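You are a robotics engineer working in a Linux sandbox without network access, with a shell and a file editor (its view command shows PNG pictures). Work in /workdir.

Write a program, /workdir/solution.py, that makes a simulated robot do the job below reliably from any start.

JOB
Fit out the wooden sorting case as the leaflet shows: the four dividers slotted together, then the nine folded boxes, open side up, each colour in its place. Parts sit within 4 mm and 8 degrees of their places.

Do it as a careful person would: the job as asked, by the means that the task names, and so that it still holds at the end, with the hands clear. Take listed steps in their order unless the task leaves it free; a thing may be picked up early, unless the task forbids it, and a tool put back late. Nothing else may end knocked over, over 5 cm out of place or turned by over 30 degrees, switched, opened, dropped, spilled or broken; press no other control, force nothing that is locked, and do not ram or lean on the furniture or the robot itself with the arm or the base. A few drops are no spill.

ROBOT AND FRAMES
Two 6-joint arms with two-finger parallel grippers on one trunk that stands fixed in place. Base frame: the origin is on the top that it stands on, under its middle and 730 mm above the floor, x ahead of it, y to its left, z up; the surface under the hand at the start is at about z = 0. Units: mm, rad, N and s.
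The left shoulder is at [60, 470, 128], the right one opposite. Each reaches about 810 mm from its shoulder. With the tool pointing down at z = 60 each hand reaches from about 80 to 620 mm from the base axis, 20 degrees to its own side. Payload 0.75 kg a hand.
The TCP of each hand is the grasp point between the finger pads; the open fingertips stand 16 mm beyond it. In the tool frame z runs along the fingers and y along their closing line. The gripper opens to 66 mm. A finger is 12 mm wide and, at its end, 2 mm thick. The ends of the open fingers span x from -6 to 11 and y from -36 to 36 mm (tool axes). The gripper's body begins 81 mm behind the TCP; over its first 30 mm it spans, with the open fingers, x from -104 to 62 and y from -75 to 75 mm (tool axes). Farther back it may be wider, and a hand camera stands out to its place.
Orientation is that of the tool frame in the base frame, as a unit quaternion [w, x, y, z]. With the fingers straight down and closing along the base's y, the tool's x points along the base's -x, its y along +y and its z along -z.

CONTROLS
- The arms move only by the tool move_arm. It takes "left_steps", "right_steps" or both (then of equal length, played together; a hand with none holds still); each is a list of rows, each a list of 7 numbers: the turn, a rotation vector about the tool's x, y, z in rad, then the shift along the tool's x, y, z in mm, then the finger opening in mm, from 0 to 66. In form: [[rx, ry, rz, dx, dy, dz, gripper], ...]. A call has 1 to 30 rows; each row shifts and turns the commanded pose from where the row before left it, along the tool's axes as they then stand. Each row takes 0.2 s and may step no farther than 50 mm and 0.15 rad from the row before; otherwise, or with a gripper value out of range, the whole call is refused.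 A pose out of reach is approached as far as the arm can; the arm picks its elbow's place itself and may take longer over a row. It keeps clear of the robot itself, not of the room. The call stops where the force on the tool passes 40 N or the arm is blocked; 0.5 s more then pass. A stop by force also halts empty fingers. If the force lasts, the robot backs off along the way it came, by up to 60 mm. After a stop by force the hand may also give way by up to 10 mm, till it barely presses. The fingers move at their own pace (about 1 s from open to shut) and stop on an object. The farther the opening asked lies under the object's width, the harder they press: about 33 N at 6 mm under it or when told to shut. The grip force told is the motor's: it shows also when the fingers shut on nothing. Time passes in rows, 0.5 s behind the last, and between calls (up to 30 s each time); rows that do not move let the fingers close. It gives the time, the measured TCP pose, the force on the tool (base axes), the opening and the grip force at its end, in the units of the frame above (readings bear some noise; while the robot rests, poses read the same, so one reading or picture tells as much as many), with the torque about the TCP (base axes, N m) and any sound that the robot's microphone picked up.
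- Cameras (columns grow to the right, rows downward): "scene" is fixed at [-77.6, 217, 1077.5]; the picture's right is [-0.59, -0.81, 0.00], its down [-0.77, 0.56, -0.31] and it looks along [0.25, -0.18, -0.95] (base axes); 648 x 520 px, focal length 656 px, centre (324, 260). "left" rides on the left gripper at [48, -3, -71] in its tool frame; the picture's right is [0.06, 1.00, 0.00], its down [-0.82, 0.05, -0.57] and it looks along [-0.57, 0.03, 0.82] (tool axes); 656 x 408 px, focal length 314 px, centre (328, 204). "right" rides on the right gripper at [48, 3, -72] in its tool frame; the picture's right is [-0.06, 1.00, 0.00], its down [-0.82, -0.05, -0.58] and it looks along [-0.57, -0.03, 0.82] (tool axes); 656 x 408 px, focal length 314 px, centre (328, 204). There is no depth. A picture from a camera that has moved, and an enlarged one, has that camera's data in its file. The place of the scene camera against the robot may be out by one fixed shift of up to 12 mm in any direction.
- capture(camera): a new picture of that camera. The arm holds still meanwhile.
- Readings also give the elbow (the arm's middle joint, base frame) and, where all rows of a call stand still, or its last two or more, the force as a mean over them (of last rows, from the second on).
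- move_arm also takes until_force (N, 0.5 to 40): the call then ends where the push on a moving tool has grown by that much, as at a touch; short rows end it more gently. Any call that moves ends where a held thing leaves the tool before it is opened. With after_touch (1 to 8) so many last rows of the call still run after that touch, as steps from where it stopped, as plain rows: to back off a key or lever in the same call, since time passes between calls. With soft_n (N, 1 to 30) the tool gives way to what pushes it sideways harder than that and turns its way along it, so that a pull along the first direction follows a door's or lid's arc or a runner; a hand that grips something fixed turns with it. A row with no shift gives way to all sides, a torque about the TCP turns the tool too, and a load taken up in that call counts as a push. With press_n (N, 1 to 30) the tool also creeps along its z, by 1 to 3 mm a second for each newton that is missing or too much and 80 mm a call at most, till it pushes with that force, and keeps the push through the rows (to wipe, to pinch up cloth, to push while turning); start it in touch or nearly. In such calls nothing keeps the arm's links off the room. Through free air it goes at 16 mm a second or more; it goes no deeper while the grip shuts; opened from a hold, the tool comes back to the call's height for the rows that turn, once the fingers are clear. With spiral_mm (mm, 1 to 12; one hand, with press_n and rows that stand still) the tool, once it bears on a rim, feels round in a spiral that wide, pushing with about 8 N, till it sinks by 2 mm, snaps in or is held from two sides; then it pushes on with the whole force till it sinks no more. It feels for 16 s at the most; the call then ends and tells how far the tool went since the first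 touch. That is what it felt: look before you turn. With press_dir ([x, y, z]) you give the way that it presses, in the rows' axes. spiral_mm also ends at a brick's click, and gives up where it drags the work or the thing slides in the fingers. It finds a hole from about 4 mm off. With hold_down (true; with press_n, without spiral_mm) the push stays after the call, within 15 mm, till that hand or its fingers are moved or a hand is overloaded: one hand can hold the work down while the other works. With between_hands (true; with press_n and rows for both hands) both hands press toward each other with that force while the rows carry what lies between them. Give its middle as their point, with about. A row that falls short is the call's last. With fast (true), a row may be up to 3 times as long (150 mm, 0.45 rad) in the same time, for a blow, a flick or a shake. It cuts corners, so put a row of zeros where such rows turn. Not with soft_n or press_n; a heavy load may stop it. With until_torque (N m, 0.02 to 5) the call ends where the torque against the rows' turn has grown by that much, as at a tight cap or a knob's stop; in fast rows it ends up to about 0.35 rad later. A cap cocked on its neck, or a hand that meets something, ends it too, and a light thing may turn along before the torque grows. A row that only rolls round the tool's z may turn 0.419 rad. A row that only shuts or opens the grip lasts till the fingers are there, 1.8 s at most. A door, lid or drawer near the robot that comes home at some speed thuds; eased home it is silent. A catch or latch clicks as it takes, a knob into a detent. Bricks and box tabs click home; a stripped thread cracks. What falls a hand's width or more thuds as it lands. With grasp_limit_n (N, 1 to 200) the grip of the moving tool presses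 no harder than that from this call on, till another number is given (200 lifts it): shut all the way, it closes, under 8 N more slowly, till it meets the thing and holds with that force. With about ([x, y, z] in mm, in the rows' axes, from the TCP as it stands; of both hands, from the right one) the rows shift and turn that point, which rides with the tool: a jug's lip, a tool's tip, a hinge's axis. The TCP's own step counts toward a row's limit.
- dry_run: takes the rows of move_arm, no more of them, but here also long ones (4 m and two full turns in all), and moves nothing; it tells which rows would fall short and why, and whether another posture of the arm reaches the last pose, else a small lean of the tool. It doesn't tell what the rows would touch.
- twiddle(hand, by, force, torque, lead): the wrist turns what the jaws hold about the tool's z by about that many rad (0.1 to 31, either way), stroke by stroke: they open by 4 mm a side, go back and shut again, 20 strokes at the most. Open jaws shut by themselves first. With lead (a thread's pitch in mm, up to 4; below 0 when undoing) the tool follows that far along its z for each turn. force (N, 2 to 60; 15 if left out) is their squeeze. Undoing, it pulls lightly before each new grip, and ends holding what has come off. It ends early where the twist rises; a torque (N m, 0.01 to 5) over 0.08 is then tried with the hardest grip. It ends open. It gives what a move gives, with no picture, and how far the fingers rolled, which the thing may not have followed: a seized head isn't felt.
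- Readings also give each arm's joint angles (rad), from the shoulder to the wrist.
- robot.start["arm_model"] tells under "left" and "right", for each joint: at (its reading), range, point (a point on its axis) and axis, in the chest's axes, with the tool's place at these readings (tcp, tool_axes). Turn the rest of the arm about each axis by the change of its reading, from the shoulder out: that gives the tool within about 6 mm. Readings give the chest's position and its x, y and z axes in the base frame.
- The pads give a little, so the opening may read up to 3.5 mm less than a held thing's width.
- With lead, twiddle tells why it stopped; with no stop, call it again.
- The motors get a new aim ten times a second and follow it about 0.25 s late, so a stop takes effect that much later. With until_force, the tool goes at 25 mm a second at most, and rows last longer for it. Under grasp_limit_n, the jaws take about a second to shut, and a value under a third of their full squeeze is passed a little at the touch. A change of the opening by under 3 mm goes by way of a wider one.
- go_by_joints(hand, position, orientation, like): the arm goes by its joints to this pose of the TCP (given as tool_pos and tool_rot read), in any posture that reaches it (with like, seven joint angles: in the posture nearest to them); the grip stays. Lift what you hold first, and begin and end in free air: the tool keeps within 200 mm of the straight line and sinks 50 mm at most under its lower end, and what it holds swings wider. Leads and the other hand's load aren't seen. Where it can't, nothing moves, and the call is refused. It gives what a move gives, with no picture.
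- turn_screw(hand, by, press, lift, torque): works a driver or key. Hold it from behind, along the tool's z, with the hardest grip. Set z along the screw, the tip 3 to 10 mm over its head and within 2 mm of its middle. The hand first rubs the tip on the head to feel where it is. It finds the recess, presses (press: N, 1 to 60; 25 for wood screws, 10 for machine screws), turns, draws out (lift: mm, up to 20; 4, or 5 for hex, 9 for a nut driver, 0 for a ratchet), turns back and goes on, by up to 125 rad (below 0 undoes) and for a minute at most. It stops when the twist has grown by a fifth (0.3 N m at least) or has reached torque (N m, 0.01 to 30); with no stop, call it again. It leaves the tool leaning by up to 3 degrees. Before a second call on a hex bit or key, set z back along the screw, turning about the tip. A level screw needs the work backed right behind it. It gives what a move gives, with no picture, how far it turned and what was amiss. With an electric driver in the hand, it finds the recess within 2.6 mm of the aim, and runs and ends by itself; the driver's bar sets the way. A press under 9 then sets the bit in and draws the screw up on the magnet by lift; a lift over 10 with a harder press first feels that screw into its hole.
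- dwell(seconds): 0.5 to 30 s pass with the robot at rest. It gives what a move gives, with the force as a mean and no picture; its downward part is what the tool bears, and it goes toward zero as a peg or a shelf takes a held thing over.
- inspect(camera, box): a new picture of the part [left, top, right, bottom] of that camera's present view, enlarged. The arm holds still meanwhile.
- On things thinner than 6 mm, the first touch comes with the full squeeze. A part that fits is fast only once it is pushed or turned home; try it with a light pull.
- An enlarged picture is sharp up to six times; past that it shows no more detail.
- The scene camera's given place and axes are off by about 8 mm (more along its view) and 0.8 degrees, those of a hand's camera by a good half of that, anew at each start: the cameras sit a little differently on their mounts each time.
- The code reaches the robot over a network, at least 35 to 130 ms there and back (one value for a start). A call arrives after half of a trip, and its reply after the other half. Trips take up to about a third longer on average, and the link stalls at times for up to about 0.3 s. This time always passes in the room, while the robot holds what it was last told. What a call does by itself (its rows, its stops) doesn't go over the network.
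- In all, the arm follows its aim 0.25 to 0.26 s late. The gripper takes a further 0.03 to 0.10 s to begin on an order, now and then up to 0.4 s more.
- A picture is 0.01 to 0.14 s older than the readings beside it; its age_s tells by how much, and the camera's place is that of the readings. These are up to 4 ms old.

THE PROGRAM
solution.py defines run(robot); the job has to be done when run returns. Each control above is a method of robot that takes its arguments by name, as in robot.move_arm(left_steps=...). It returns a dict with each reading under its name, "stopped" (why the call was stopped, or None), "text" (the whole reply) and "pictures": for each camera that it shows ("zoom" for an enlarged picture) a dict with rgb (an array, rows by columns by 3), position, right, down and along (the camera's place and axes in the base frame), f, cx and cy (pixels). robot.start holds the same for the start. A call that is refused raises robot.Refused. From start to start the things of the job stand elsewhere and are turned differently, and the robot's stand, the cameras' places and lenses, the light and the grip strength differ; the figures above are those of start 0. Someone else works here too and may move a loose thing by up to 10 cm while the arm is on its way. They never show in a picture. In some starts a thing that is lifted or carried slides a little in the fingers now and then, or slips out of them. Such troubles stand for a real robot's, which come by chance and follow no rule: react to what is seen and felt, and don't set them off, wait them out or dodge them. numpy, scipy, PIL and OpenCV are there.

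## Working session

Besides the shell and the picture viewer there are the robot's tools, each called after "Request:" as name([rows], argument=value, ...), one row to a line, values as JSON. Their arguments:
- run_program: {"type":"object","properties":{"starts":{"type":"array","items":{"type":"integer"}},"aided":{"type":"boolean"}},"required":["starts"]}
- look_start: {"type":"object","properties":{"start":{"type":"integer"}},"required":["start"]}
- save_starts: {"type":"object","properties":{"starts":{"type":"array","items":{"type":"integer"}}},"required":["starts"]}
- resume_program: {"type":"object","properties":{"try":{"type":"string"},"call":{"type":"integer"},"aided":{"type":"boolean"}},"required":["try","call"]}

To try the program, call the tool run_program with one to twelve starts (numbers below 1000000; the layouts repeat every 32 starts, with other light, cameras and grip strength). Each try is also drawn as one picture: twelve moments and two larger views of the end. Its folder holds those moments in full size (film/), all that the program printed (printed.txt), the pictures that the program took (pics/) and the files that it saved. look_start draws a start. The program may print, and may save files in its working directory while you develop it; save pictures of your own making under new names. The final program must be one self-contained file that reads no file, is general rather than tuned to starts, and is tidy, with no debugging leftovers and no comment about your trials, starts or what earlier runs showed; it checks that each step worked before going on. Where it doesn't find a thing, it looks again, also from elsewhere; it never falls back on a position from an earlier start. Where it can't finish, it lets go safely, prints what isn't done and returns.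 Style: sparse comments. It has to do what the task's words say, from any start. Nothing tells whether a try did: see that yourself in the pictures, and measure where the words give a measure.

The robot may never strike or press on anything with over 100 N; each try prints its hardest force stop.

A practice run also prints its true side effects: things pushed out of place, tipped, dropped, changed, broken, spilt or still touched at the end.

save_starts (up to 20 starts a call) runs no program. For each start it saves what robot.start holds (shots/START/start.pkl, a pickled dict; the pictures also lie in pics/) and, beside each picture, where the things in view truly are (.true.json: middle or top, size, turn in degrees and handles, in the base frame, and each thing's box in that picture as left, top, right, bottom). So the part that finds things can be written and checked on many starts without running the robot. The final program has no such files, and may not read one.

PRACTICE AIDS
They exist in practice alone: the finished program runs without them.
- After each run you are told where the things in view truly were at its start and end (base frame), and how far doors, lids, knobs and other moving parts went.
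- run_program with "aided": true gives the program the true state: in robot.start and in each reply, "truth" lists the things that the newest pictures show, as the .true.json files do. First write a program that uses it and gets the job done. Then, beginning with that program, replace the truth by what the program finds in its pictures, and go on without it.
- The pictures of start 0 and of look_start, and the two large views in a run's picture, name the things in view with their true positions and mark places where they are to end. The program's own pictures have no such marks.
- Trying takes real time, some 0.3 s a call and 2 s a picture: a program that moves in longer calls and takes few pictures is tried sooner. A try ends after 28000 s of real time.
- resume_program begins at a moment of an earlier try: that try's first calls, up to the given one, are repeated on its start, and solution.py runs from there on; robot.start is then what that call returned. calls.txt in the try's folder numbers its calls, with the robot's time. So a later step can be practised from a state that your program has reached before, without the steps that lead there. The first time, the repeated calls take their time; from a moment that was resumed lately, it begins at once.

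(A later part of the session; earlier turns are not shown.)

View /workdir/o.png

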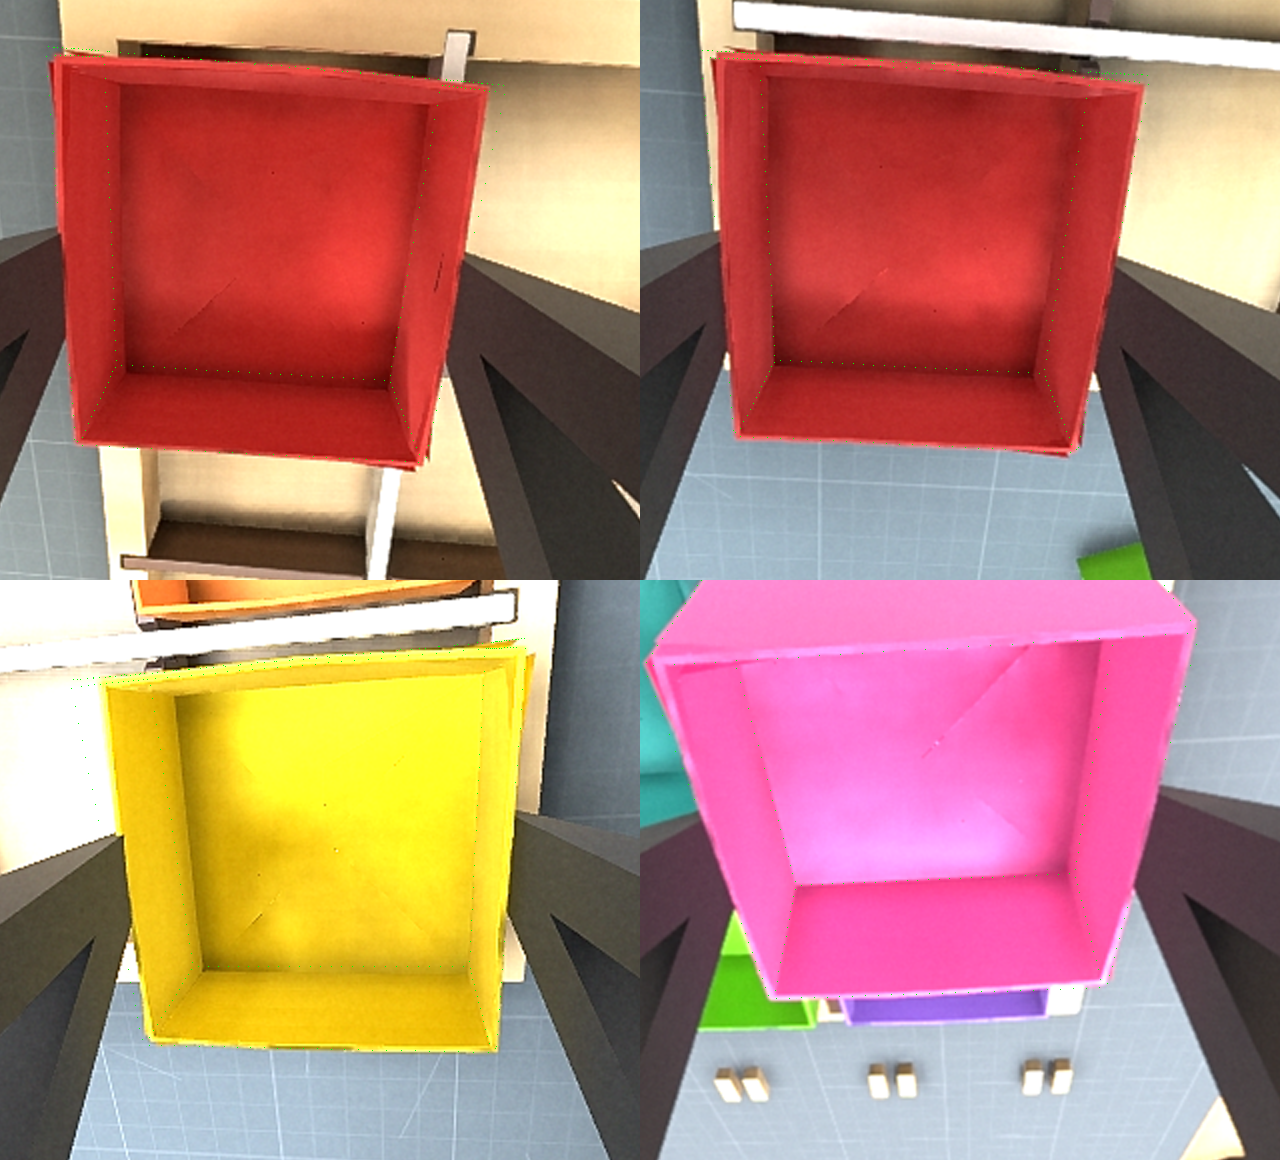

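```bash
cd /workdir && wc -l src/*.py && cat build.py && cat src/90_job.py
```

```text
   131 src/10_geom.py
   155 src/20_shapes.py
   198 src/30_arm.py
    78 src/40_view.py
    55 src/42_colour.py
   242 src/44_fit.py
   197 src/60_world.py
    68 src/65_calib.py
   438 src/70_eyes.py
   244 src/80_hands.py
   338 src/90_job.py
  2144 total
import sys,glob
fs=sorted(glob.glob('src/[0-9]*.py'))
if len(sys.argv)>1 and sys.argv[1].isdigit(): fs=[f for f in fs if int(f[4:6])<=int(sys.argv[1])];sys.argv.pop(1)
open('solution.py','w').write(''.join(open(f).read() for f in fs+sys.argv[1:]))
open('lib.py','w').write(''.join(open(f).read() for f in sorted(glob.glob('src/[0-9]*.py'))))


# ---------------------------------------------------------------- the job

def offsets(part, target):
    """Where the two ends of a part's bottom are, against where they would be at a target."""
    ends = part.shape.bounds[0] * np.array([(1, 0, 1), (-1, 0, 1)])
    return target.inv() @ part.pose @ ends - ends


class Job:
    def __init__(self, robot):
        self.world = World(robot)
        self.pilot = Pilot(self.world)
        self.eyes = Eyes(self.world, self.pilot)
        self.hands = Hands(self.world, self.pilot, self.eyes)

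    def places(self, part):
        """The poses at which a part may end, in the case's frame: x to the right, y to the far side."""
        if part.kind == "box":
            row, column = divmod(self.world.boxes.index(part), 3)
            return [level(2 * GROOVE_AT * (column - 1), 2 * GROOVE_AT * (1 - row), CASE_FLOOR + BOX_HIGH / 2,
                          k * np.pi / 2) for k in range(4)]
        turn = Pose() if part.shape.colour == "dark" else QUARTER
        slots = [turn @ level(0, side * GROOVE_AT, CASE_FLOOR + STRIP_HIGH / 2, k * np.pi)
                 for side in (-1, 1) for k in range(2)]
        taken = [seat for other, seat in self.world.seats.items() if other is not part]
        return [slot for slot in slots if all(norm(slot.p - seat.p) > 10 for seat in taken)]

    def targets(self, part):
        return [self.world.case.pose @ place for place in self.places(part)]

    def nearest_target(self, part):
        return min(self.targets(part), key=lambda target: norm(target.p - part.pose.p))

    def is_home(self, part):
        """Tells whether a part, as last measured, sits in its place, and notes it there if so."""
        world = self.world
        measured = world.case.pose.inv() @ part.pose
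        for place in self.places(part):
            off = measured.minus(place)
            if norm(off[:2]) < 5 and abs(off[2]) < 5 and norm(off[3:]) < (8 if part.kind == "box" else 6) * DEG:
                if part.kind == "box":
                    world.seat(part, place.shifted(np.r_[np.clip(off[:2], -2, 2), 0]))
                    return True
                if np.all(np.abs(offsets(part, world.case.pose @ place) + UP) < (2, 1.5, 3.5)):
                    world.seat(part, place)
                    return True
        world.seat(part, None)
        return False

    # ------------------------------------------------------------ planning

    def spots(self, part):
        """Poses on free, level ground near both arms, the best first."""
        world, ranked = self.world, []
        half = part.shape.bounds[1]
        centres = lattice(((100, -240, 0), (500, 240, 0)), 20)
        for yaw in (0,) if part.kind == "box" else np.arange(4) * np.pi / 4:
            footprint = lattice(((-half[0] - 6, -half[1] - 6, 0), (half[0] + 6, half[1] + 6, 0)), 14) @ rot_z(yaw).T
            points = centres[:, None] + footprint
            ground = world.ground(points)
            room = np.min([thing.gaps(points.reshape(-1, 3) + UP * z) for thing in world.obstacles([part])
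                           for z in (3, MAT_TOP + 3)], 0).reshape(len(centres), -1).min(1)
            far = np.max([norm((centres - arm.shoulder)[:, :2]) for arm in world.arms], 0)
            free = (room > 4) & (np.ptp(ground, axis=1) == 0) & (np.abs(world.case.pose.inv() @ centres)[:, :2].max(1) > 100)
            ranked += [(far[k] / 40 - min(room[k], 35) / 12, level(*centres[k, :2], ground[k, 0] + half[2], yaw))
                       for k in np.nonzero(free)[0]]
        chosen = []
        for _, spot in sorted(ranked, key=lambda entry: entry[0]):
            if all(norm(spot.p - other.p) > 45 for other in chosen):
                chosen.append(spot)
                yield spot

    def stopovers(self, part):
        """Ways to stand a part on a spot from which it can go into the case, each with the cost of going on."""
        turns = 4 if part.kind == "box" else 2
        for spot in itertools.islice(self.spots(part), 12):
            onward = self.hands.plan(part, spot, self.targets(part))
            if onward:
                yield [spot @ level(0, 0, 0, 2 * np.pi * k / turns) for k in range(turns)], onward.cost

    def on_its_side(self, part):
        return [spot.raised((BOX_WIDE - BOX_HIGH) / 2) @ Pose(R=rot_z(a) @ rot_x(np.pi / 2) @ rot_z(b))
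                for spot in itertools.islice(self.spots(part), 8)
                for a, b in itertools.product(np.arange(4) * np.pi / 2, repeat=2)]

    def route(self, part):
        """How to take a part: straight to its place, or to a stopover if that is easier."""
        plan = functools.partial(self.hands.plan, part, part.pose)
        if part.kind == "divider" and not is_upright(part.pose):
            plans = [plan([None])]
        else:
            plans = [plan(self.targets(part))] if is_upright(part.pose) else [None]
            if not plans[0] or plans[0].cost > 5:
                for poses, onward in self.stopovers(part):
                    first = plan(poses)
                    plans += [first._replace(cost=first.cost + onward + 2)] if first else []
                    if len(plans) > 3:
                        break
            if not any(plans) and part.kind == "box":
                plans = [plan(self.on_its_side(part))]
        if not any(plans):
            raise Trouble(f"no hand can get at the {part.name}")
        return cheapest(plans)

    def easiest(self, arm, targets):
        """The index of the target that the held part gets to most easily, with the cost."""
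        costs = [self.hands.place_cost(arm, arm.held, arm.hold, arm.span, target) +
                 0.1 * norm(rotvec(target.R @ arm.held.pose.R.T)) for target in targets]
        return int(np.argmin(costs)), min(costs)

    # ------------------------------------------------------------ putting parts in

    def deliver(self, arm):
        """Takes the held part one stage nearer to its place."""
        part = arm.held
        if part.kind == "divider" and arm.hold.R[2, 2] > -0.7:
            return self.hands.hand_over(arm)
        best, cost = self.easiest(arm, self.targets(part))
        if cost == np.inf:
            return self.set_aside(arm)
        (self.drop_in if part.kind == "box" else self.slot_in)(arm, self.places(part)[best])

    def set_aside(self, arm):
        part = arm.held
        choices = itertools.chain((poses for poses, _ in self.stopovers(part)),
                                  (self.on_its_side(part) for _ in range(part.kind == "box")))
        for poses in choices:
            best, cost = self.easiest(arm, poses)
            if cost < 4:
                return self.hands.set_down(arm, poses[best])
        raise Trouble(f"there is no room to put down the {part.name}")

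    def case_stays(self, view, arm):
        """Measures the case in a view, else has an arm look for it; tells whether it is about where it was."""
        case, before = self.world.case, self.world.case.pose
        if not self.eyes.track_case(view):
            self.eyes.locate(case, arm)
        return is_near(case.pose, before, 10, 4)

    def drop_in(self, arm, place):
        """Lowers a box into its cell, guided by the hand's own camera."""
        world, pilot, eyes, hands, box = self.world, self.pilot, self.eyes, self.hands, arm.held
        hands.carry(arm, (world.case.pose @ place).raised(55))
        view = eyes.look(arm)
        hands.check_hold(arm, [view])
        if not self.case_stays(view, world.other(arm)):
            return
        for _ in range(4):
            above = (world.case.pose @ place).raised(BOX_HIGH + 6)
            pilot.settle(arm, above @ arm.hold.inv(), (1, 1, 3), 8)
            hands.check_grip(arm)
            view = eyes.look(arm)
            hands.check_hold(arm, [view])
            eyes.track_case(view)
            if np.abs(offsets(box, world.case.pose @ place)[:, :2]).max() < 2:
                break
        tool = world.case.pose @ place @ arm.hold.inv()
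        pilot.slide(arm, tool.raised(2.5))
        if arm.pose.p[2] > tool.p[2] + 9:
            raise Trouble(f"the {box.name} does not go into its cell")
        hands.release(arm, 5)
        eyes.open_wide(arm)
        view = eyes.look(arm)
        eyes.track_case(view)
        if not (eyes.perch(box, world.case.pose @ place, [view]) and self.is_home(box)):
            raise Trouble(f"the {box.name} is not seen to sit in its cell")

    def watch_slot(self, holder, target, earlier=None):
        """Brings the free hand's camera to where it sees both ends of a slot: from the side, or across an earlier view."""
        world, eyes, watcher = self.world, self.eyes, self.world.other(holder)
        ends = np.vstack([target @ lattice(((x - 10, -5, 8), (x + 10, 5, 27)), 10) for x in (-90, 90)])
        down = (target.raised(19) @ holder.hold.inv()) @ holder.pose.inv()
        blockers = [t.at(down @ t.pose) for t in holder.limbs() + holder.fingers()] + world.fixtures

        def angle(camera):
            _, y, z = target.inv() @ camera.p
            return np.arctan2(z, y)

        def cost(q):
            across = np.sin(angle(watcher.true(q) @ watcher.mount) - (angle(earlier.pose) if earlier else np.pi / 2))
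            return 0.3 * effort(q, watcher.q) - (5 if earlier else 2.5) * abs(across)

        eyes.open_wide(watcher)
        self.pilot.travel(watcher, eyes.vantage(watcher, ends, (250, 320, 390), (25, 35, 45, 56, 68), cost, blockers, enough=1), 25)

    def watch(self, holder):
        """Enlarged views of the case, placed by it: the free hand's and, if it shows there, the scene camera's."""
        view, other = (self.eyes.align(self.eyes.close_up(owner)) for owner in (self.world.other(holder), self.world.scene))
        if not view:
            raise Trouble("the case has moved")
        return [view, other] if other else [view]

    def slot_in(self, arm, place):
        """Lines a divider up over its grooves, as seen from three sides, and lets it slide in."""
        world, pilot, hands, strip, watcher = self.world, self.pilot, self.hands, arm.held, self.world.other(arm)

        def measure(views):
            hands.check_grip(arm)
            if not hands.check_hold(arm, views):
                raise Trouble(f"the {strip.name} does not show in the {arm.side} hand")

        hands.carry(arm, (world.case.pose @ place).raised(55))
        self.watch_slot(arm, world.case.pose @ place)
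        if not self.case_stays(self.eyes.look(watcher), watcher):
            return
        measure(self.watch(arm))
        target = world.case.pose @ place
        if hands.place_cost(arm, strip, arm.hold, arm.span, target) == np.inf:
            return
        pilot.settle(arm, target.raised(27) @ arm.hold.inv(), (2, 2, 3))
        first, then = self.watch(arm)[0], arm.pose
        self.watch_slot(arm, target, first)
        for tolerance, tries in [((1.5, 1.5, 3), 3)] + 5 * [((0.4, 0.45, 2), 20)]:
            measure([first.moved(arm.pose @ then.inv() @ first.pose), *self.watch(arm)])
            if np.all(np.abs(offsets(strip, target.raised(19))) < (0.5, 0.55, 2.3)):
                break
            pilot.settle(arm, target.raised(19) @ arm.hold.inv(), tolerance, tries)
        self.let_slide(arm, target)

    def let_slide(self, arm, target):
        """Loosens the fingers so that they guide the divider down; if it stays up, takes it again."""
        hands, strip, arm.held = self.hands, arm.held, None
        for opening in (5.5, 11):
            arm.set_grip(opening)
            if not self.eyes.perch(strip, target, self.watch(arm)):
                raise Trouble(f"the {strip.name} does not show over its grooves")
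            if self.is_home(strip):
                hands.release(arm, 5)
                return self.look_over([strip])
            heights = offsets(strip, target)[:, 2]
            if heights.min() > 13:
                break
        else:
            self.pilot.slide(arm, target.raised(heights.mean() + 1) @ arm.hold.inv(), 4)
        hands.shut(arm, strip, STRIP_THICK)
        hands.withdraw(arm)
        raise Trouble(f"the {strip.name} did not slide in")

    # ------------------------------------------------------------ the whole of it

    def recover(self, part):
        """Frees the hands after a step went wrong."""
        world, hands = self.world, self.hands
        for arm in world.arms:
            if arm.held and not hands.grips(arm):
                part.pose, arm.held = Pose(part.pose.p * (1, 1, 0) + UP * 22, part.pose.R), None
        for arm in world.arms:
            if arm.busy and not arm.held:
                hands.release(arm, 8)
            elif arm.held and arm.pose.p[2] < 110:
                hands.withdraw(arm)
        if not any(arm.held for arm in world.arms):
            world.strays.add(part)

    def look_over(self, parts):
        """Checks, from several sides if need be, that parts sit in the case; those not even on it become strays."""
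        world, eyes = self.world, self.eyes
        for arm in world.arms:
            self.pilot.park(arm)
        pictures = [eyes.close_up(world.scene)]
        while parts and len(pictures) < 4:
            world.strays.update(parts)
            pictures.append(eyes.close_up(eyes.locate(world.case, slopes=(58, 44)).owner))
            views = [view for view in map(eyes.align, pictures) if view]
            parts = [part for part in parts
                     if not (views and eyes.perch(part, self.nearest_target(part), views) and self.is_home(part))]
        for part in parts:
            world.seat(part, None)

    def seek(self, part):
        """Looks for a part: at its place first if it was last near there."""
        if part.pose and norm(self.nearest_target(part).p - part.pose.p) < 30:
            self.look_over([part])
        if part in self.world.strays or not part.pose:
            self.eyes.locate(part)
            self.is_home(part)

    def fit(self, part):
        """Works on a part till it sits in its place; tells whether it does."""
        world, failures, in_a_row = self.world, 0, 0
        for _ in range(40):
            holder = next((arm for arm in world.arms if arm.held), None)
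            try:
                if holder:
                    (self.set_aside if in_a_row % 3 == 2 else self.deliver)(holder)
                elif not part.pose or part in world.strays:
                    self.seek(part)
                else:
                    self.hands.pick(part, self.route)
                in_a_row = 0
            except Trouble as trouble:
                print(f"Trying again: {trouble}.")
                failures, in_a_row = failures + 1, in_a_row + 1
                self.recover(part)
            if part in world.seats or failures > 11:
                break
        return part in world.seats

    def work(self):
        world = self.world
        if not any(self.eyes.get_bearings() for _ in range(3)):
            raise Trouble("the case cannot be measured")
        world.case.pose = min(world.case.pose, world.case.pose @ QUARTER @ QUARTER, key=lambda pose: pose.R[1, 0])
        for _ in range(3):
            for part in world.parts:
                if part not in world.seats and not self.fit(part):
                    raise Trouble(f"the {part.name} could not be put in")
            self.look_over(world.boxes)
            if len(world.seats) == len(world.parts):
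                return

    def finish(self):
        """Lets go of whatever is held and takes the hands out of the way."""
        for arm in self.world.arms:
            with contextlib.suppress(Trouble):
                if arm.held:
                    self.set_aside(arm)
            with contextlib.suppress(Trouble):
                if arm.held:
                    self.pilot.slide(arm, arm.pose.raised(MAT_TOP + 2 - arm.held.corners()[:, 2].min()))
            if arm.busy:
                self.hands.release(arm, 10)
        for arm in self.world.arms:
            with contextlib.suppress(Trouble):
                self.pilot.park(arm)


def run(robot):
    job = Job(robot)
    try:
        job.work()
    except Trouble as trouble:
        print(f"Giving up: {trouble}.")
    job.finish()
    missing = [part.name for part in job.world.parts if part not in job.world.seats]
    print("Not in place: " + ", ".join(missing) + "." if missing else "All parts are in place.")
```

```bash
cd /workdir && cat src/10_geom.py src/20_shapes.py src/30_arm.py
```

```text
"""Fits out the rainbow sorting case: two dark dividers, two white ones, then nine boxes, row by row.

The arms are first calibrated on the case. Every part is then found by its colour and measured by
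fitting its edges in the hand cameras' pictures. Units: mm and rad, in the base frame.
"""
import collections
import contextlib
import copy
import functools
import itertools

import cv2
import numpy as np
from scipy.spatial.transform import Rotation

UP = np.array([0.0, 0.0, 1.0])
DOWN = np.diag([-1.0, 1.0, -1.0])
DEG = np.pi / 180


class Trouble(Exception):
    """A step did not work."""


# ---------------------------------------------------------------- poses

def rot(v):
    return cv2.Rodrigues(np.asarray(v, float))[0]


def rotvec(R):
    return Rotation.from_matrix(R).as_rotvec()


def rot_x(a):
    c, s = np.cos(a), np.sin(a)
    return np.array([[1, 0, 0], [0, c, -s], [0, s, c]])


def rot_y(a):
    c, s = np.cos(a), np.sin(a)
    return np.array([[c, 0, s], [0, 1, 0], [-s, 0, c]])


def rot_z(a):
    c, s = np.cos(a), np.sin(a)
    return np.array([[c, -s, 0], [s, c, 0], [0, 0, 1]])


def norm(v):
    return np.linalg.norm(v, axis=-1)


def unit(v):
    v = np.asarray(v, float)
    return v / np.maximum(norm(v), 1e-12)[..., None]


def squared_to(R, direction):
    """A frame turned by as little as it takes to lay one of its axes along a direction."""
    axis = max([*R.T, *-R.T], key=lambda v: v @ direction)
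    return rot(unit(np.cross(axis, direction)) * np.arccos(min(axis @ direction, 1))) @ R


def wrap(a, period=2 * np.pi):
    return (a + period / 2) % period - period / 2


def ramp(x, low, high):
    return np.clip((x - low) / (high - low), 0, 1)


class Pose:
    def __init__(self, p=(0, 0, 0), R=np.eye(3)):
        self.p, self.R = np.array(p, float), np.array(R, float)

    def __matmul__(self, other):
        if isinstance(other, Pose):
            return Pose(self.p + self.R @ other.p, self.R @ other.R)
        return np.asarray(other, float) @ self.R.T + self.p

    def inv(self):
        return Pose(-self.p @ self.R, self.R.T)

    def shifted(self, d):
        return Pose(self.p + d, self.R)

    def raised(self, height):
        return self.shifted(UP * height)

    def nudged(self, twist):
        return Pose(self.p + twist[:3], rot(twist[3:]) @ self.R)

    def minus(self, other):
        return np.r_[self.p - other.p, rotvec(self.R @ other.R.T)]

    @property
    def yaw(self):
        return np.arctan2(self.R[1, 0], self.R[0, 0])


def is_near(a, b, distance, degrees):
    off = a.minus(b)
    return norm(off[:3]) < distance and norm(off[3:]) < degrees * DEG


def level(x, y, z, yaw):
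    return Pose((x, y, z), rot_z(yaw))


def corners(solid):
    return np.array(list(itertools.product(*np.transpose(solid))), float)


def lattice(solid, step):
    axes = [np.linspace(a, b, int(np.ceil((b - a) / step)) + 1) for a, b in np.transpose(solid)]
    return np.stack(np.meshgrid(*axes, indexing="ij"), -1).reshape(-1, 3)


def gaps(points, solids):
    """Signed distance of each point from the nearest of some axis-aligned solids."""
    d = np.abs(points[:, None] - solids.mean(1)) - (solids[:, 1] - solids[:, 0]) / 2
    return (norm(np.maximum(d, 0)) + np.minimum(d.max(2), 0)).min(1)


def entries(origin, rays, solids, shrink=0.0):
    """How far along each ray it first enters one of some axis-aligned solids (inf if never)."""
    rays = np.where(np.abs(rays) < 1e-9, 1e-9, rays)[:, None]
    a, b = (solids[:, 0] + shrink - origin) / rays, (solids[:, 1] - shrink - origin) / rays
    near, far = np.minimum(a, b).max(2), np.maximum(a, b).min(2)
    return np.where((near < far) & (far > 0), near, np.inf).min(1)


# ---------------------------------------------------------------- the things and their shapes

LAYOUT = (("red", "orange", "yellow"), ("green", "teal", "blue"), ("purple", "pink", "white"))
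MAT_TOP = 9.0
CASE_HALF, CASE_INNER, CASE_RIM, CASE_FLOOR = 100.0, 90.0, 22.0, 6.0
GROOVE_AT, GROOVE_WIDTH = 30.67, 5.0
GROOVE_DEPTH = {"dark": 7.0, "white": 4.0}
STRIP_LENGTH = {"dark": 193.0, "white": 187.0}
STRIP_THICK, STRIP_HIGH = 4.0, 16.0
BOX_WIDE, BOX_HIGH = 53.0, 27.0
LEAFLET_WIDE, LEAFLET_LONG, LEAFLET_SLOPE = 420.0, 297.0, 60 * DEG
TABLE = ((-80, 680), (-640, 660))


def sample_edges(edges, step):
    """Evenly spaced points along some edges, with the edges' directions there."""
    starts, ends = np.reshape(edges, (-1, 2, 3)).swapaxes(0, 1)
    counts = np.maximum(np.round(norm(ends - starts) / step), 1).astype(int)
    edge = np.repeat(np.arange(len(counts)), counts)
    share = (np.cumsum(counts)[edge] - np.arange(len(edge)) - 0.5) / counts[edge]
    return starts[edge] + (ends - starts)[edge] * share[:, None], unit(ends - starts)[edge]


class Shape:
    """In a thing's own frame: edges to look for (true within rough mm), solids that block the view,
    the bulk to keep clear of, and core points that show its colour."""

    def __init__(self, colour, edges, solids, bulk=None, core=None, rough=0.0):
        self.colour, self.core, self.rough = colour, core, rough
        self.edges, self.solids = np.array(edges, float), np.array(solids, float)
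        self.bounds = np.array([self.solids[:, 0].min(0), self.solids[:, 1].max(0)])
        self.bulk = self.bounds[None] if bulk is None else np.array(bulk, float)

    def silhouette(self, eye):
        """The edges along the outline of the bounds, as seen from an eye."""
        middle, half = self.bounds.mean(0), (self.bounds[1] - self.bounds[0]) / 2
        edges = []
        for axis, a, b in itertools.product(range(3), (-1, 1), (-1, 1)):
            signs = np.roll([0, a, b], axis)
            if np.sum(signs * (eye - middle) > half * np.abs(signs)) == 1:
                edges.append([middle + half * (signs + end * np.eye(3)[axis]) for end in (-1, 1)])
        return edges


class Thing:
    def __init__(self, name, shape, pose=None):
        self.name, self.shape, self.pose = name, shape, pose
        self.kind = name.split()[-1]

    def at(self, pose):
        moved = copy.copy(self)
        moved.pose = pose
        return moved

    def gaps(self, points):
        return gaps(self.pose.inv() @ points, self.shape.bulk)

    def corners(self):
        return self.pose @ corners(self.shape.bounds)

    def outline(self, step=12):
        return self.pose @ lattice(self.shape.bounds, step)


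def block(solid, pose=Pose()):
    return Thing("block", Shape(None, [], [solid]), pose)


def chain(points):
    return list(zip(points, points[1:]))


def four_sides(side):
    """Turns the edges and solids that side(k) gives for the +x side to each side k of a square."""
    edges, solids = [], []
    for k in range(4):
        R = rot_z(k * np.pi / 2)
        its_edges, its_solids = side(k)
        edges += [np.array(e) @ R.T for e in its_edges]
        solids += [np.sort(np.array(s) @ R.T, axis=0) for s in its_solids]
    return edges, solids


def case_shape(colour="wood", more_edges=()):
    """The deep grooves lie on the x axis' ends; the origin is under the middle."""
    o, i, top = CASE_HALF, CASE_INNER, CASE_RIM
    cuts = [g + s * GROOVE_WIDTH / 2 for g in (-GROOVE_AT, GROOVE_AT) for s in (-1, 1)]

    def side(k):
        back = i + GROOVE_DEPTH["white" if k % 2 else "dark"]
        rim = [(i, -i)]
        for a, b in (cuts[:2], cuts[2:]):
            rim += [(i, a), (back, a), (back, b), (i, b)]
        edges = chain([(x, y, top) for x, y in rim + [(i, i)]])
        edges += chain([(o, -o, top), (o, o, top), (o, o, 0), (o, -o, 0)])
        spans = zip([-i] + cuts[1::2], cuts[::2] + [i])
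        return edges, [((back, -o, 0), (o, o, top)), ((i, i, 0), (o, o, top))] + \
            [((i, a, 0), (o, b, top)) for a, b in spans]

    edges, solids = four_sides(side)
    floor = [((-o, -o, 0), (o, o, CASE_FLOOR))]
    walls = four_sides(lambda k: ([], [((i, -o, 0), (o, o, top))]))[1]
    core = [rot_z(k * np.pi / 2) @ (95, y, top) for k in range(4) for y in (-85, -60, -10, 10, 60, 85)]
    return Shape(colour, [*edges, *more_edges], solids + floor, walls + floor, np.array(core),
                 0.3 if more_edges else 0.0)


def strip_shape(colour):
    """A divider along x about its middle, z up as it is to stand: dark notches up, white ones down."""
    end, t, h, w = STRIP_LENGTH[colour] / 2, STRIP_THICK / 2, STRIP_HIGH / 2, GROOVE_WIDTH / 2
    notch = h if colour == "dark" else -h
    rim = [(-end, -notch), (-end, notch)]
    for g in (-GROOVE_AT, GROOVE_AT):
        rim += [(g - w - 1.5, notch), (g - w, notch * 0.8), (g - w, 0), (g + w, 0), (g + w, notch * 0.8),
                (g + w + 1.5, notch)]
    rim += [(end, notch), (end, -notch), (-end, -notch)]
    edges = [e for y in (-t, t) for e in chain([(x, y, z) for x, z in rim])]
    edges += [((x, -t, z), (x, t, z)) for x in (-end, end) for z in (-h, h)]
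    cuts = [-end, -GROOVE_AT - w, -GROOVE_AT + w, GROOVE_AT - w, GROOVE_AT + w, end]
    solids = [((a, -t, -h), (b, t, h)) for a, b in zip(cuts[::2], cuts[1::2])]
    return Shape(colour, edges, solids + [((-end, -t, min(0, -notch)), (end, t, max(0, -notch)))],
                 core=lattice(((5 - end, 0, h - 1), (end - 5, 0, h - 1)), 5))


def box_shape(colour):
    """An open box about its middle, the open side toward +z."""
    o, i, h = BOX_WIDE / 2, BOX_WIDE / 2 - 0.8, BOX_HIGH / 2
    outside = chain([(o, -o, h), (o, o, h), (o, o, -h), (o, -o, -h)])
    inside = chain([(i, i, h), (i, i, 1 - h), (i, -i, 1 - h)])
    edges, solids = four_sides(lambda k: (outside + inside, [((i, -o, -h), (o, o, h))]))
    return Shape(colour, edges, solids + [((-o, -o, -h), (o, o, 1 - h))],
                 core=lattice(((-22, -22, 0), (22, 22, 10)), 11), rough=0.4)


def mat_shape():
    x, y = 267.5, 355.0
    ring = [(-x, -y), (x, -y), (x, y), (-x, y), (-x, -y)]
    edges = [e for z in (0, MAT_TOP) for e in chain([(a, b, z) for a, b in ring])]
    return Shape("mat", edges, [((-x, -y, 0), (x, y, MAT_TOP))], rough=0.5)


def leaflet_shape():
    """The sheet, with x up its slope from the middle of its lower edge."""
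    x, y = LEAFLET_LONG, LEAFLET_WIDE / 2
    return Shape("white", chain([(x, -y, 0), (0, -y, 0), (0, y, 0), (x, y, 0)]), [((0, -y, -2), (x, y, 0))],
                 [((0, -y, -150), (x, y, 0))], rough=0.5)


def fingers_shape(width):
    """The outline of both fingers as the hand's own camera sees it, in the tool frame."""
    lines = np.array([((8.75, 2.58, 14.75), (14.27, 15.04, -13.17)), ((6.88, -0.04, 17.07), (-0.14, -0.1, 17.0)),
                      ((-2.26, 0.06, 15.27), (-14.05, 3.34, -17.43))]) + (0, width / 2, 0)
    return Shape(None, np.vstack([lines, lines * (1, -1, 1)]), [((0, 0, 30), (1, 1, 31))])


# ---------------------------------------------------------------- the arms

UPPER_ARM, FOREARM, HAND = np.array([59.55, 0.0, 300.0]), 300.0, 199.7
JOINT_RANGE = np.array([[-2.6, 2.6], [-1.2, 1.19], [0.33, 2.8], [-1.7, 1.7], [0.2, 2.12], [-2.95, 2.95]])
CAMERA_MOUNT = {"left": Pose((47.6, -2.65, -71.0), rot(np.array([-28.08, -26.42, 83.62]) * DEG)),
                "right": Pose((47.45, 3.0, -70.9), rot(np.array([-26.86, -28.49, 90.2]) * DEG))}
OPEN = 66.0
FINGERTIP = np.array([3.4, 0.0, 17.0])
# Convex pieces of the +y finger when shut, and the rest of the hand, in the tool frame.
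FINGER_PIECES = (np.array([(x, y, 17) for x in (-1.7, 8.4) for y in (0, 2)] +
                          [(x, y, -42) for x in (-22.5, 20.5) for y in (5, 27.5)]),
                 np.array([(x, y, z) for x, z in ((-22, -42), (22, -40), (33, -52), (33, -68), (-24, -81), (24, -81))
                           for y in (5.5, 28)]))
HAND_SOLIDS = np.array([((-28, -75, -111), (32, 75, -81)), ((-104, -32, -160), (0, 32, -85)),
                        ((34, -14, -95), (62, 14, -58)), ((-32, -32, -225), (32, 32, -111))], float)
HAND_POINTS = np.vstack([lattice(s, 40) for s in HAND_SOLIDS])
FOREARM_RING = 35 * np.vstack([np.eye(3), -np.eye(3)])
ELBOW_POINTS = lattice(((-32, -35, 320), (60, 35, 320)), 100)
BULKY_POINTS = len(HAND_POINTS) + 8 * len(FOREARM_RING) + len(ELBOW_POINTS)
BACK_OFF = np.array([0.015, -0.035, -0.03, 0.015, 0.045, 0.015])


def finger_pieces(width):
    return [(piece + (0, width / 2, 0)) * (1, s, 1) for s in (-1, 1) for piece in FINGER_PIECES]


@functools.lru_cache(None)
def finger_points(width):
    tip, root = (np.vstack([ring, (ring[:2] + ring[2:]) / 2]) for ring in np.split(FINGER_PIECES[0], 2))
    points = np.vstack([tip + (root - tip) * s for s in (0, 0.1, 0.2, 0.35, 0.5, 0.75)] + [FINGER_PIECES[1]])
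    return np.vstack([(points + (0, width / 2, 0)) * (1, s, 1) for s in (-1, 1)])


class Arm:
    """One arm. Its true pose follows from the joints' readings and the errors found by calibration."""

    def __init__(self, robot, side):
        model = robot.start["arm_model"][side]
        self.robot, self.side = robot, side
        self.shoulder = np.round(np.add(robot.start["chest position"], model["point"][1]))
        turn = np.sign(model["axis"][0][2])
        self.signs = np.array([turn, 1, 1, turn, 1, turn])
        self.base, self.offsets, self.mount, self.doubt = Pose(), np.zeros(6), CAMERA_MOUNT[side], 0.08
        self.gains = np.ones(3)
        self.held, self.hold, self.busy = None, None, False
        self.read(robot.start)
        self.aim, self.aim_known = self.q.copy(), False
        self.grip = OPEN

    def links(self, q):
        """The joints' points and axes, and the tool's pose."""
        base = rot_z(q[0])
        upper = base @ rot_y(q[1])
        fore = upper @ rot_y(q[2])
        rolled = fore @ rot_z(q[3])
        R = rolled @ rot_y(q[4]) @ rot_z(q[5])
        elbow = self.shoulder + upper @ UPPER_ARM
        wrist = elbow + fore[:, 2] * FOREARM
        return (np.array([self.shoulder, self.shoulder, elbow, wrist, wrist, wrist]),
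                np.array([UP, base[:, 1], base[:, 1], fore[:, 2], rolled[:, 1], R[:, 2]]),
                Pose(wrist + R[:, 2] * HAND, R))

    def tool(self, q):
        return self.links(q)[2]

    def jacobian(self, q, point):
        points, axes, _ = self.links(q)
        return np.vstack([np.cross(axes, point - points).T, axes.T])

    def solve(self, pose):
        w = pose.p - pose.R[:, 2] * HAND - self.shoulder
        upper, slant = norm(UPPER_ARM), np.arctan2(UPPER_ARM[0], UPPER_ARM[2])
        bend = np.arccos(np.clip((w @ w - upper ** 2 - FOREARM ** 2) / (2 * upper * FOREARM), -1, 1))
        q1, q3 = np.arctan2(w[1], w[0]), bend + slant
        q2 = (np.arctan2(np.hypot(w[0], w[1]), w[2]) - slant
              - np.arctan2(FOREARM * np.sin(bend), upper + FOREARM * np.cos(bend)))
        M = (rot_z(q1) @ rot_y(q2 + q3)).T @ pose.R
        return np.array([q1, q2, q3, np.arctan2(M[1, 2], M[0, 2]), np.arccos(np.clip(M[2, 2], -1, 1)),
                         np.arctan2(M[2, 1], -M[2, 0])])

    def joints_for(self, pose):
        """The readings at which the tool is truly at this pose, or None if it is out of reach."""
        q = self.solve(self.base.inv() @ pose) - self.offsets
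        return q if np.all((q > JOINT_RANGE[:, 0]) & (q < JOINT_RANGE[:, 1])) else None

    def true(self, q):
        return self.base @ self.tool(q + self.offsets)

    @property
    def pose(self):
        return self.true(self.q)

    def read(self, reply):
        """Blends the rounded joint angles with the rounded tool pose."""
        q = np.array(reply[self.side + "_joint angles"])[[0, 1, 3, 4, 5, 6]] * self.signs
        w, x, y, z = reply[self.side + "_tool_rot"]
        told = Pose(reply[self.side + "_tool_pos"], Rotation.from_quat([x, y, z, w]).as_matrix())
        tool = self.tool(q)
        weight = 1 / np.array([0.12, 0.12, 0.12, 7e-4, 7e-4, 7e-4])
        A = np.vstack([self.jacobian(q, tool.p) * weight[:, None], np.eye(6) / 6e-4])
        self.q = q + np.linalg.lstsq(A, np.r_[told.minus(tool) * weight, np.zeros(6)], rcond=None)[0]
        self.width = reply[self.side + "_width"]
        if self.held:
            self.held.pose = self.pose @ self.hold

    def aim_for(self, q, way=0.0):
        """The aim that holds the joints at q against their sag, and against friction in the way they move."""
        reach = norm((self.tool(q).p - self.shoulder)[:2])
        sag = np.array([0, 5.3e-5 * (reach - 100), 0.008, 0.001, -0.001, 0])
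        friction = np.array([0.002, 2.3e-5 * (reach + 85), 0.008, 0.002, 0.005, 0.002])
        return q - sag + friction * np.clip(way / 0.002, -1, 1)

    def resync(self):
        """Makes the commanded pose known again; for free air only."""
        aim = self.aim_for(self.q)
        pose = self.tool(aim)
        x, y, z, w = Rotation.from_matrix(pose.R).as_quat()
        try:
            reply = self.robot.go_by_joints(hand=self.side, position=pose.p.tolist(),
                                            orientation=[float(v) for v in (w, x, y, z)],
                                            like=np.insert(self.q * self.signs, 2, 0).tolist())
        except self.robot.Refused:
            return
        self.aim, self.aim_known = aim, not reply["stopped"]
        self.read(reply)

    def rows(self, a, b):
        """Rows that lead from one joint aim to another."""
        for count in itertools.count(int(np.abs(b - a).max() / 0.2) + 1):
            poses = [self.tool(a + (b - a) * k / count) for k in range(count + 1)]
            steps = [p.inv() @ q for p, q in chain(poses)]
            rows = np.array([[*rotvec(step.R), *step.p, self.grip] for step in steps])
            if norm(rows[:, :3]).max() < 0.145 and norm(rows[:, 3:6]).max() < 48:
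                return rows.tolist()

    def send(self, aims, **options):
        """Runs through joint aims, a row or more each; tells why it stopped early, if it did."""
        rows = [row for a, b in chain([self.aim] + aims) for row in self.rows(a, b)]
        self.aim, stopped = aims[-1], None
        while rows and not stopped:
            try:
                reply = self.robot.move_arm(**{self.side + "_steps": rows[:30]}, **options)
                self.read(reply)
                rows, stopped = rows[30:], reply["stopped"]
            except self.robot.Refused as refusal:
                stopped = str(refusal)
        miss = self.tool(self.q).minus(self.tool(self.aim))
        if not stopped and (norm(miss[:3]) > 40 or norm(miss[3:]) > 0.15):
            stopped = "it fell short"
        if stopped:
            self.aim, self.aim_known = self.aim_for(self.q), False
        return stopped

    def play(self, path):
        return self.send([self.aim_for(b, b - a) for a, b in chain([self.q] + path)])

    def set_grip(self, width, **options):
        self.grip = width
        return self.send([self.aim], **options)

    def line(self, start, goal, step):
        """Joint readings along a straight line of the tool, or None if a part is out of reach."""
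        twist = goal.minus(start)
        count = int(max(norm(twist[:3]) / step, norm(twist[3:]) / 0.12)) + 1
        path = [self.joints_for(start.nudged(twist * (k + 1) / count)) for k in range(count)]
        if any(q is None for q in path):
            return None
        return path if np.abs(np.diff([self.solve(self.base.inv() @ start)] + path, axis=0)).max() < 0.7 else None

    def body(self, q, width, laden):
        """Points on what is held, the fingers, the hand, the forearm and the elbow."""
        q = q + self.offsets
        joints, _, tool = self.links(q)
        elbow = Pose(self.shoulder, rot_z(q[0]) @ rot_y(q[1])) @ ELBOW_POINTS
        forearm = joints[2] + np.linspace(0, 1, 8)[:, None, None] * (joints[3] - joints[2]) + FOREARM_RING
        points = [finger_points(round(width)), HAND_POINTS]
        if self.held and laden:
            points.insert(0, self.hold @ lattice(self.held.shape.bounds, 14))
        return self.base @ np.vstack([tool @ np.vstack(points), forearm.reshape(-1, 3), elbow])

    def limbs(self):
        """The arm as blocks, without its fingers."""
        q = self.q + self.offsets
        joints = self.links(q)[0]
        upper = rot_z(q[0]) @ rot_y(q[1])
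        return [block(((-35, -55, -30), (95, 55, 335)), self.base @ Pose(self.shoulder, upper)),
                block(((-42, -42, -40), (42, 42, 325)), self.base @ Pose(joints[2], upper @ rot_y(q[2])))] + \
            [block(solid, self.pose) for solid in HAND_SOLIDS]

    def fingers(self):
        """The fingers as blocks that taper in steps."""
        half, blocks = self.width / 2, []
        for x, thick, z0, z1 in ((8, 7, 4, 17), (13, 13, -14, 4), (19, 19, -30, -14), (30, 28, -81, -30)):
            blocks += [block(((3 - x, min(s * half, s * (half + thick)), z0), (3 + x, max(s * half, s * (half + thick)), z1)),
                             self.pose) for s in (-1, 1)]
        return blocks
```

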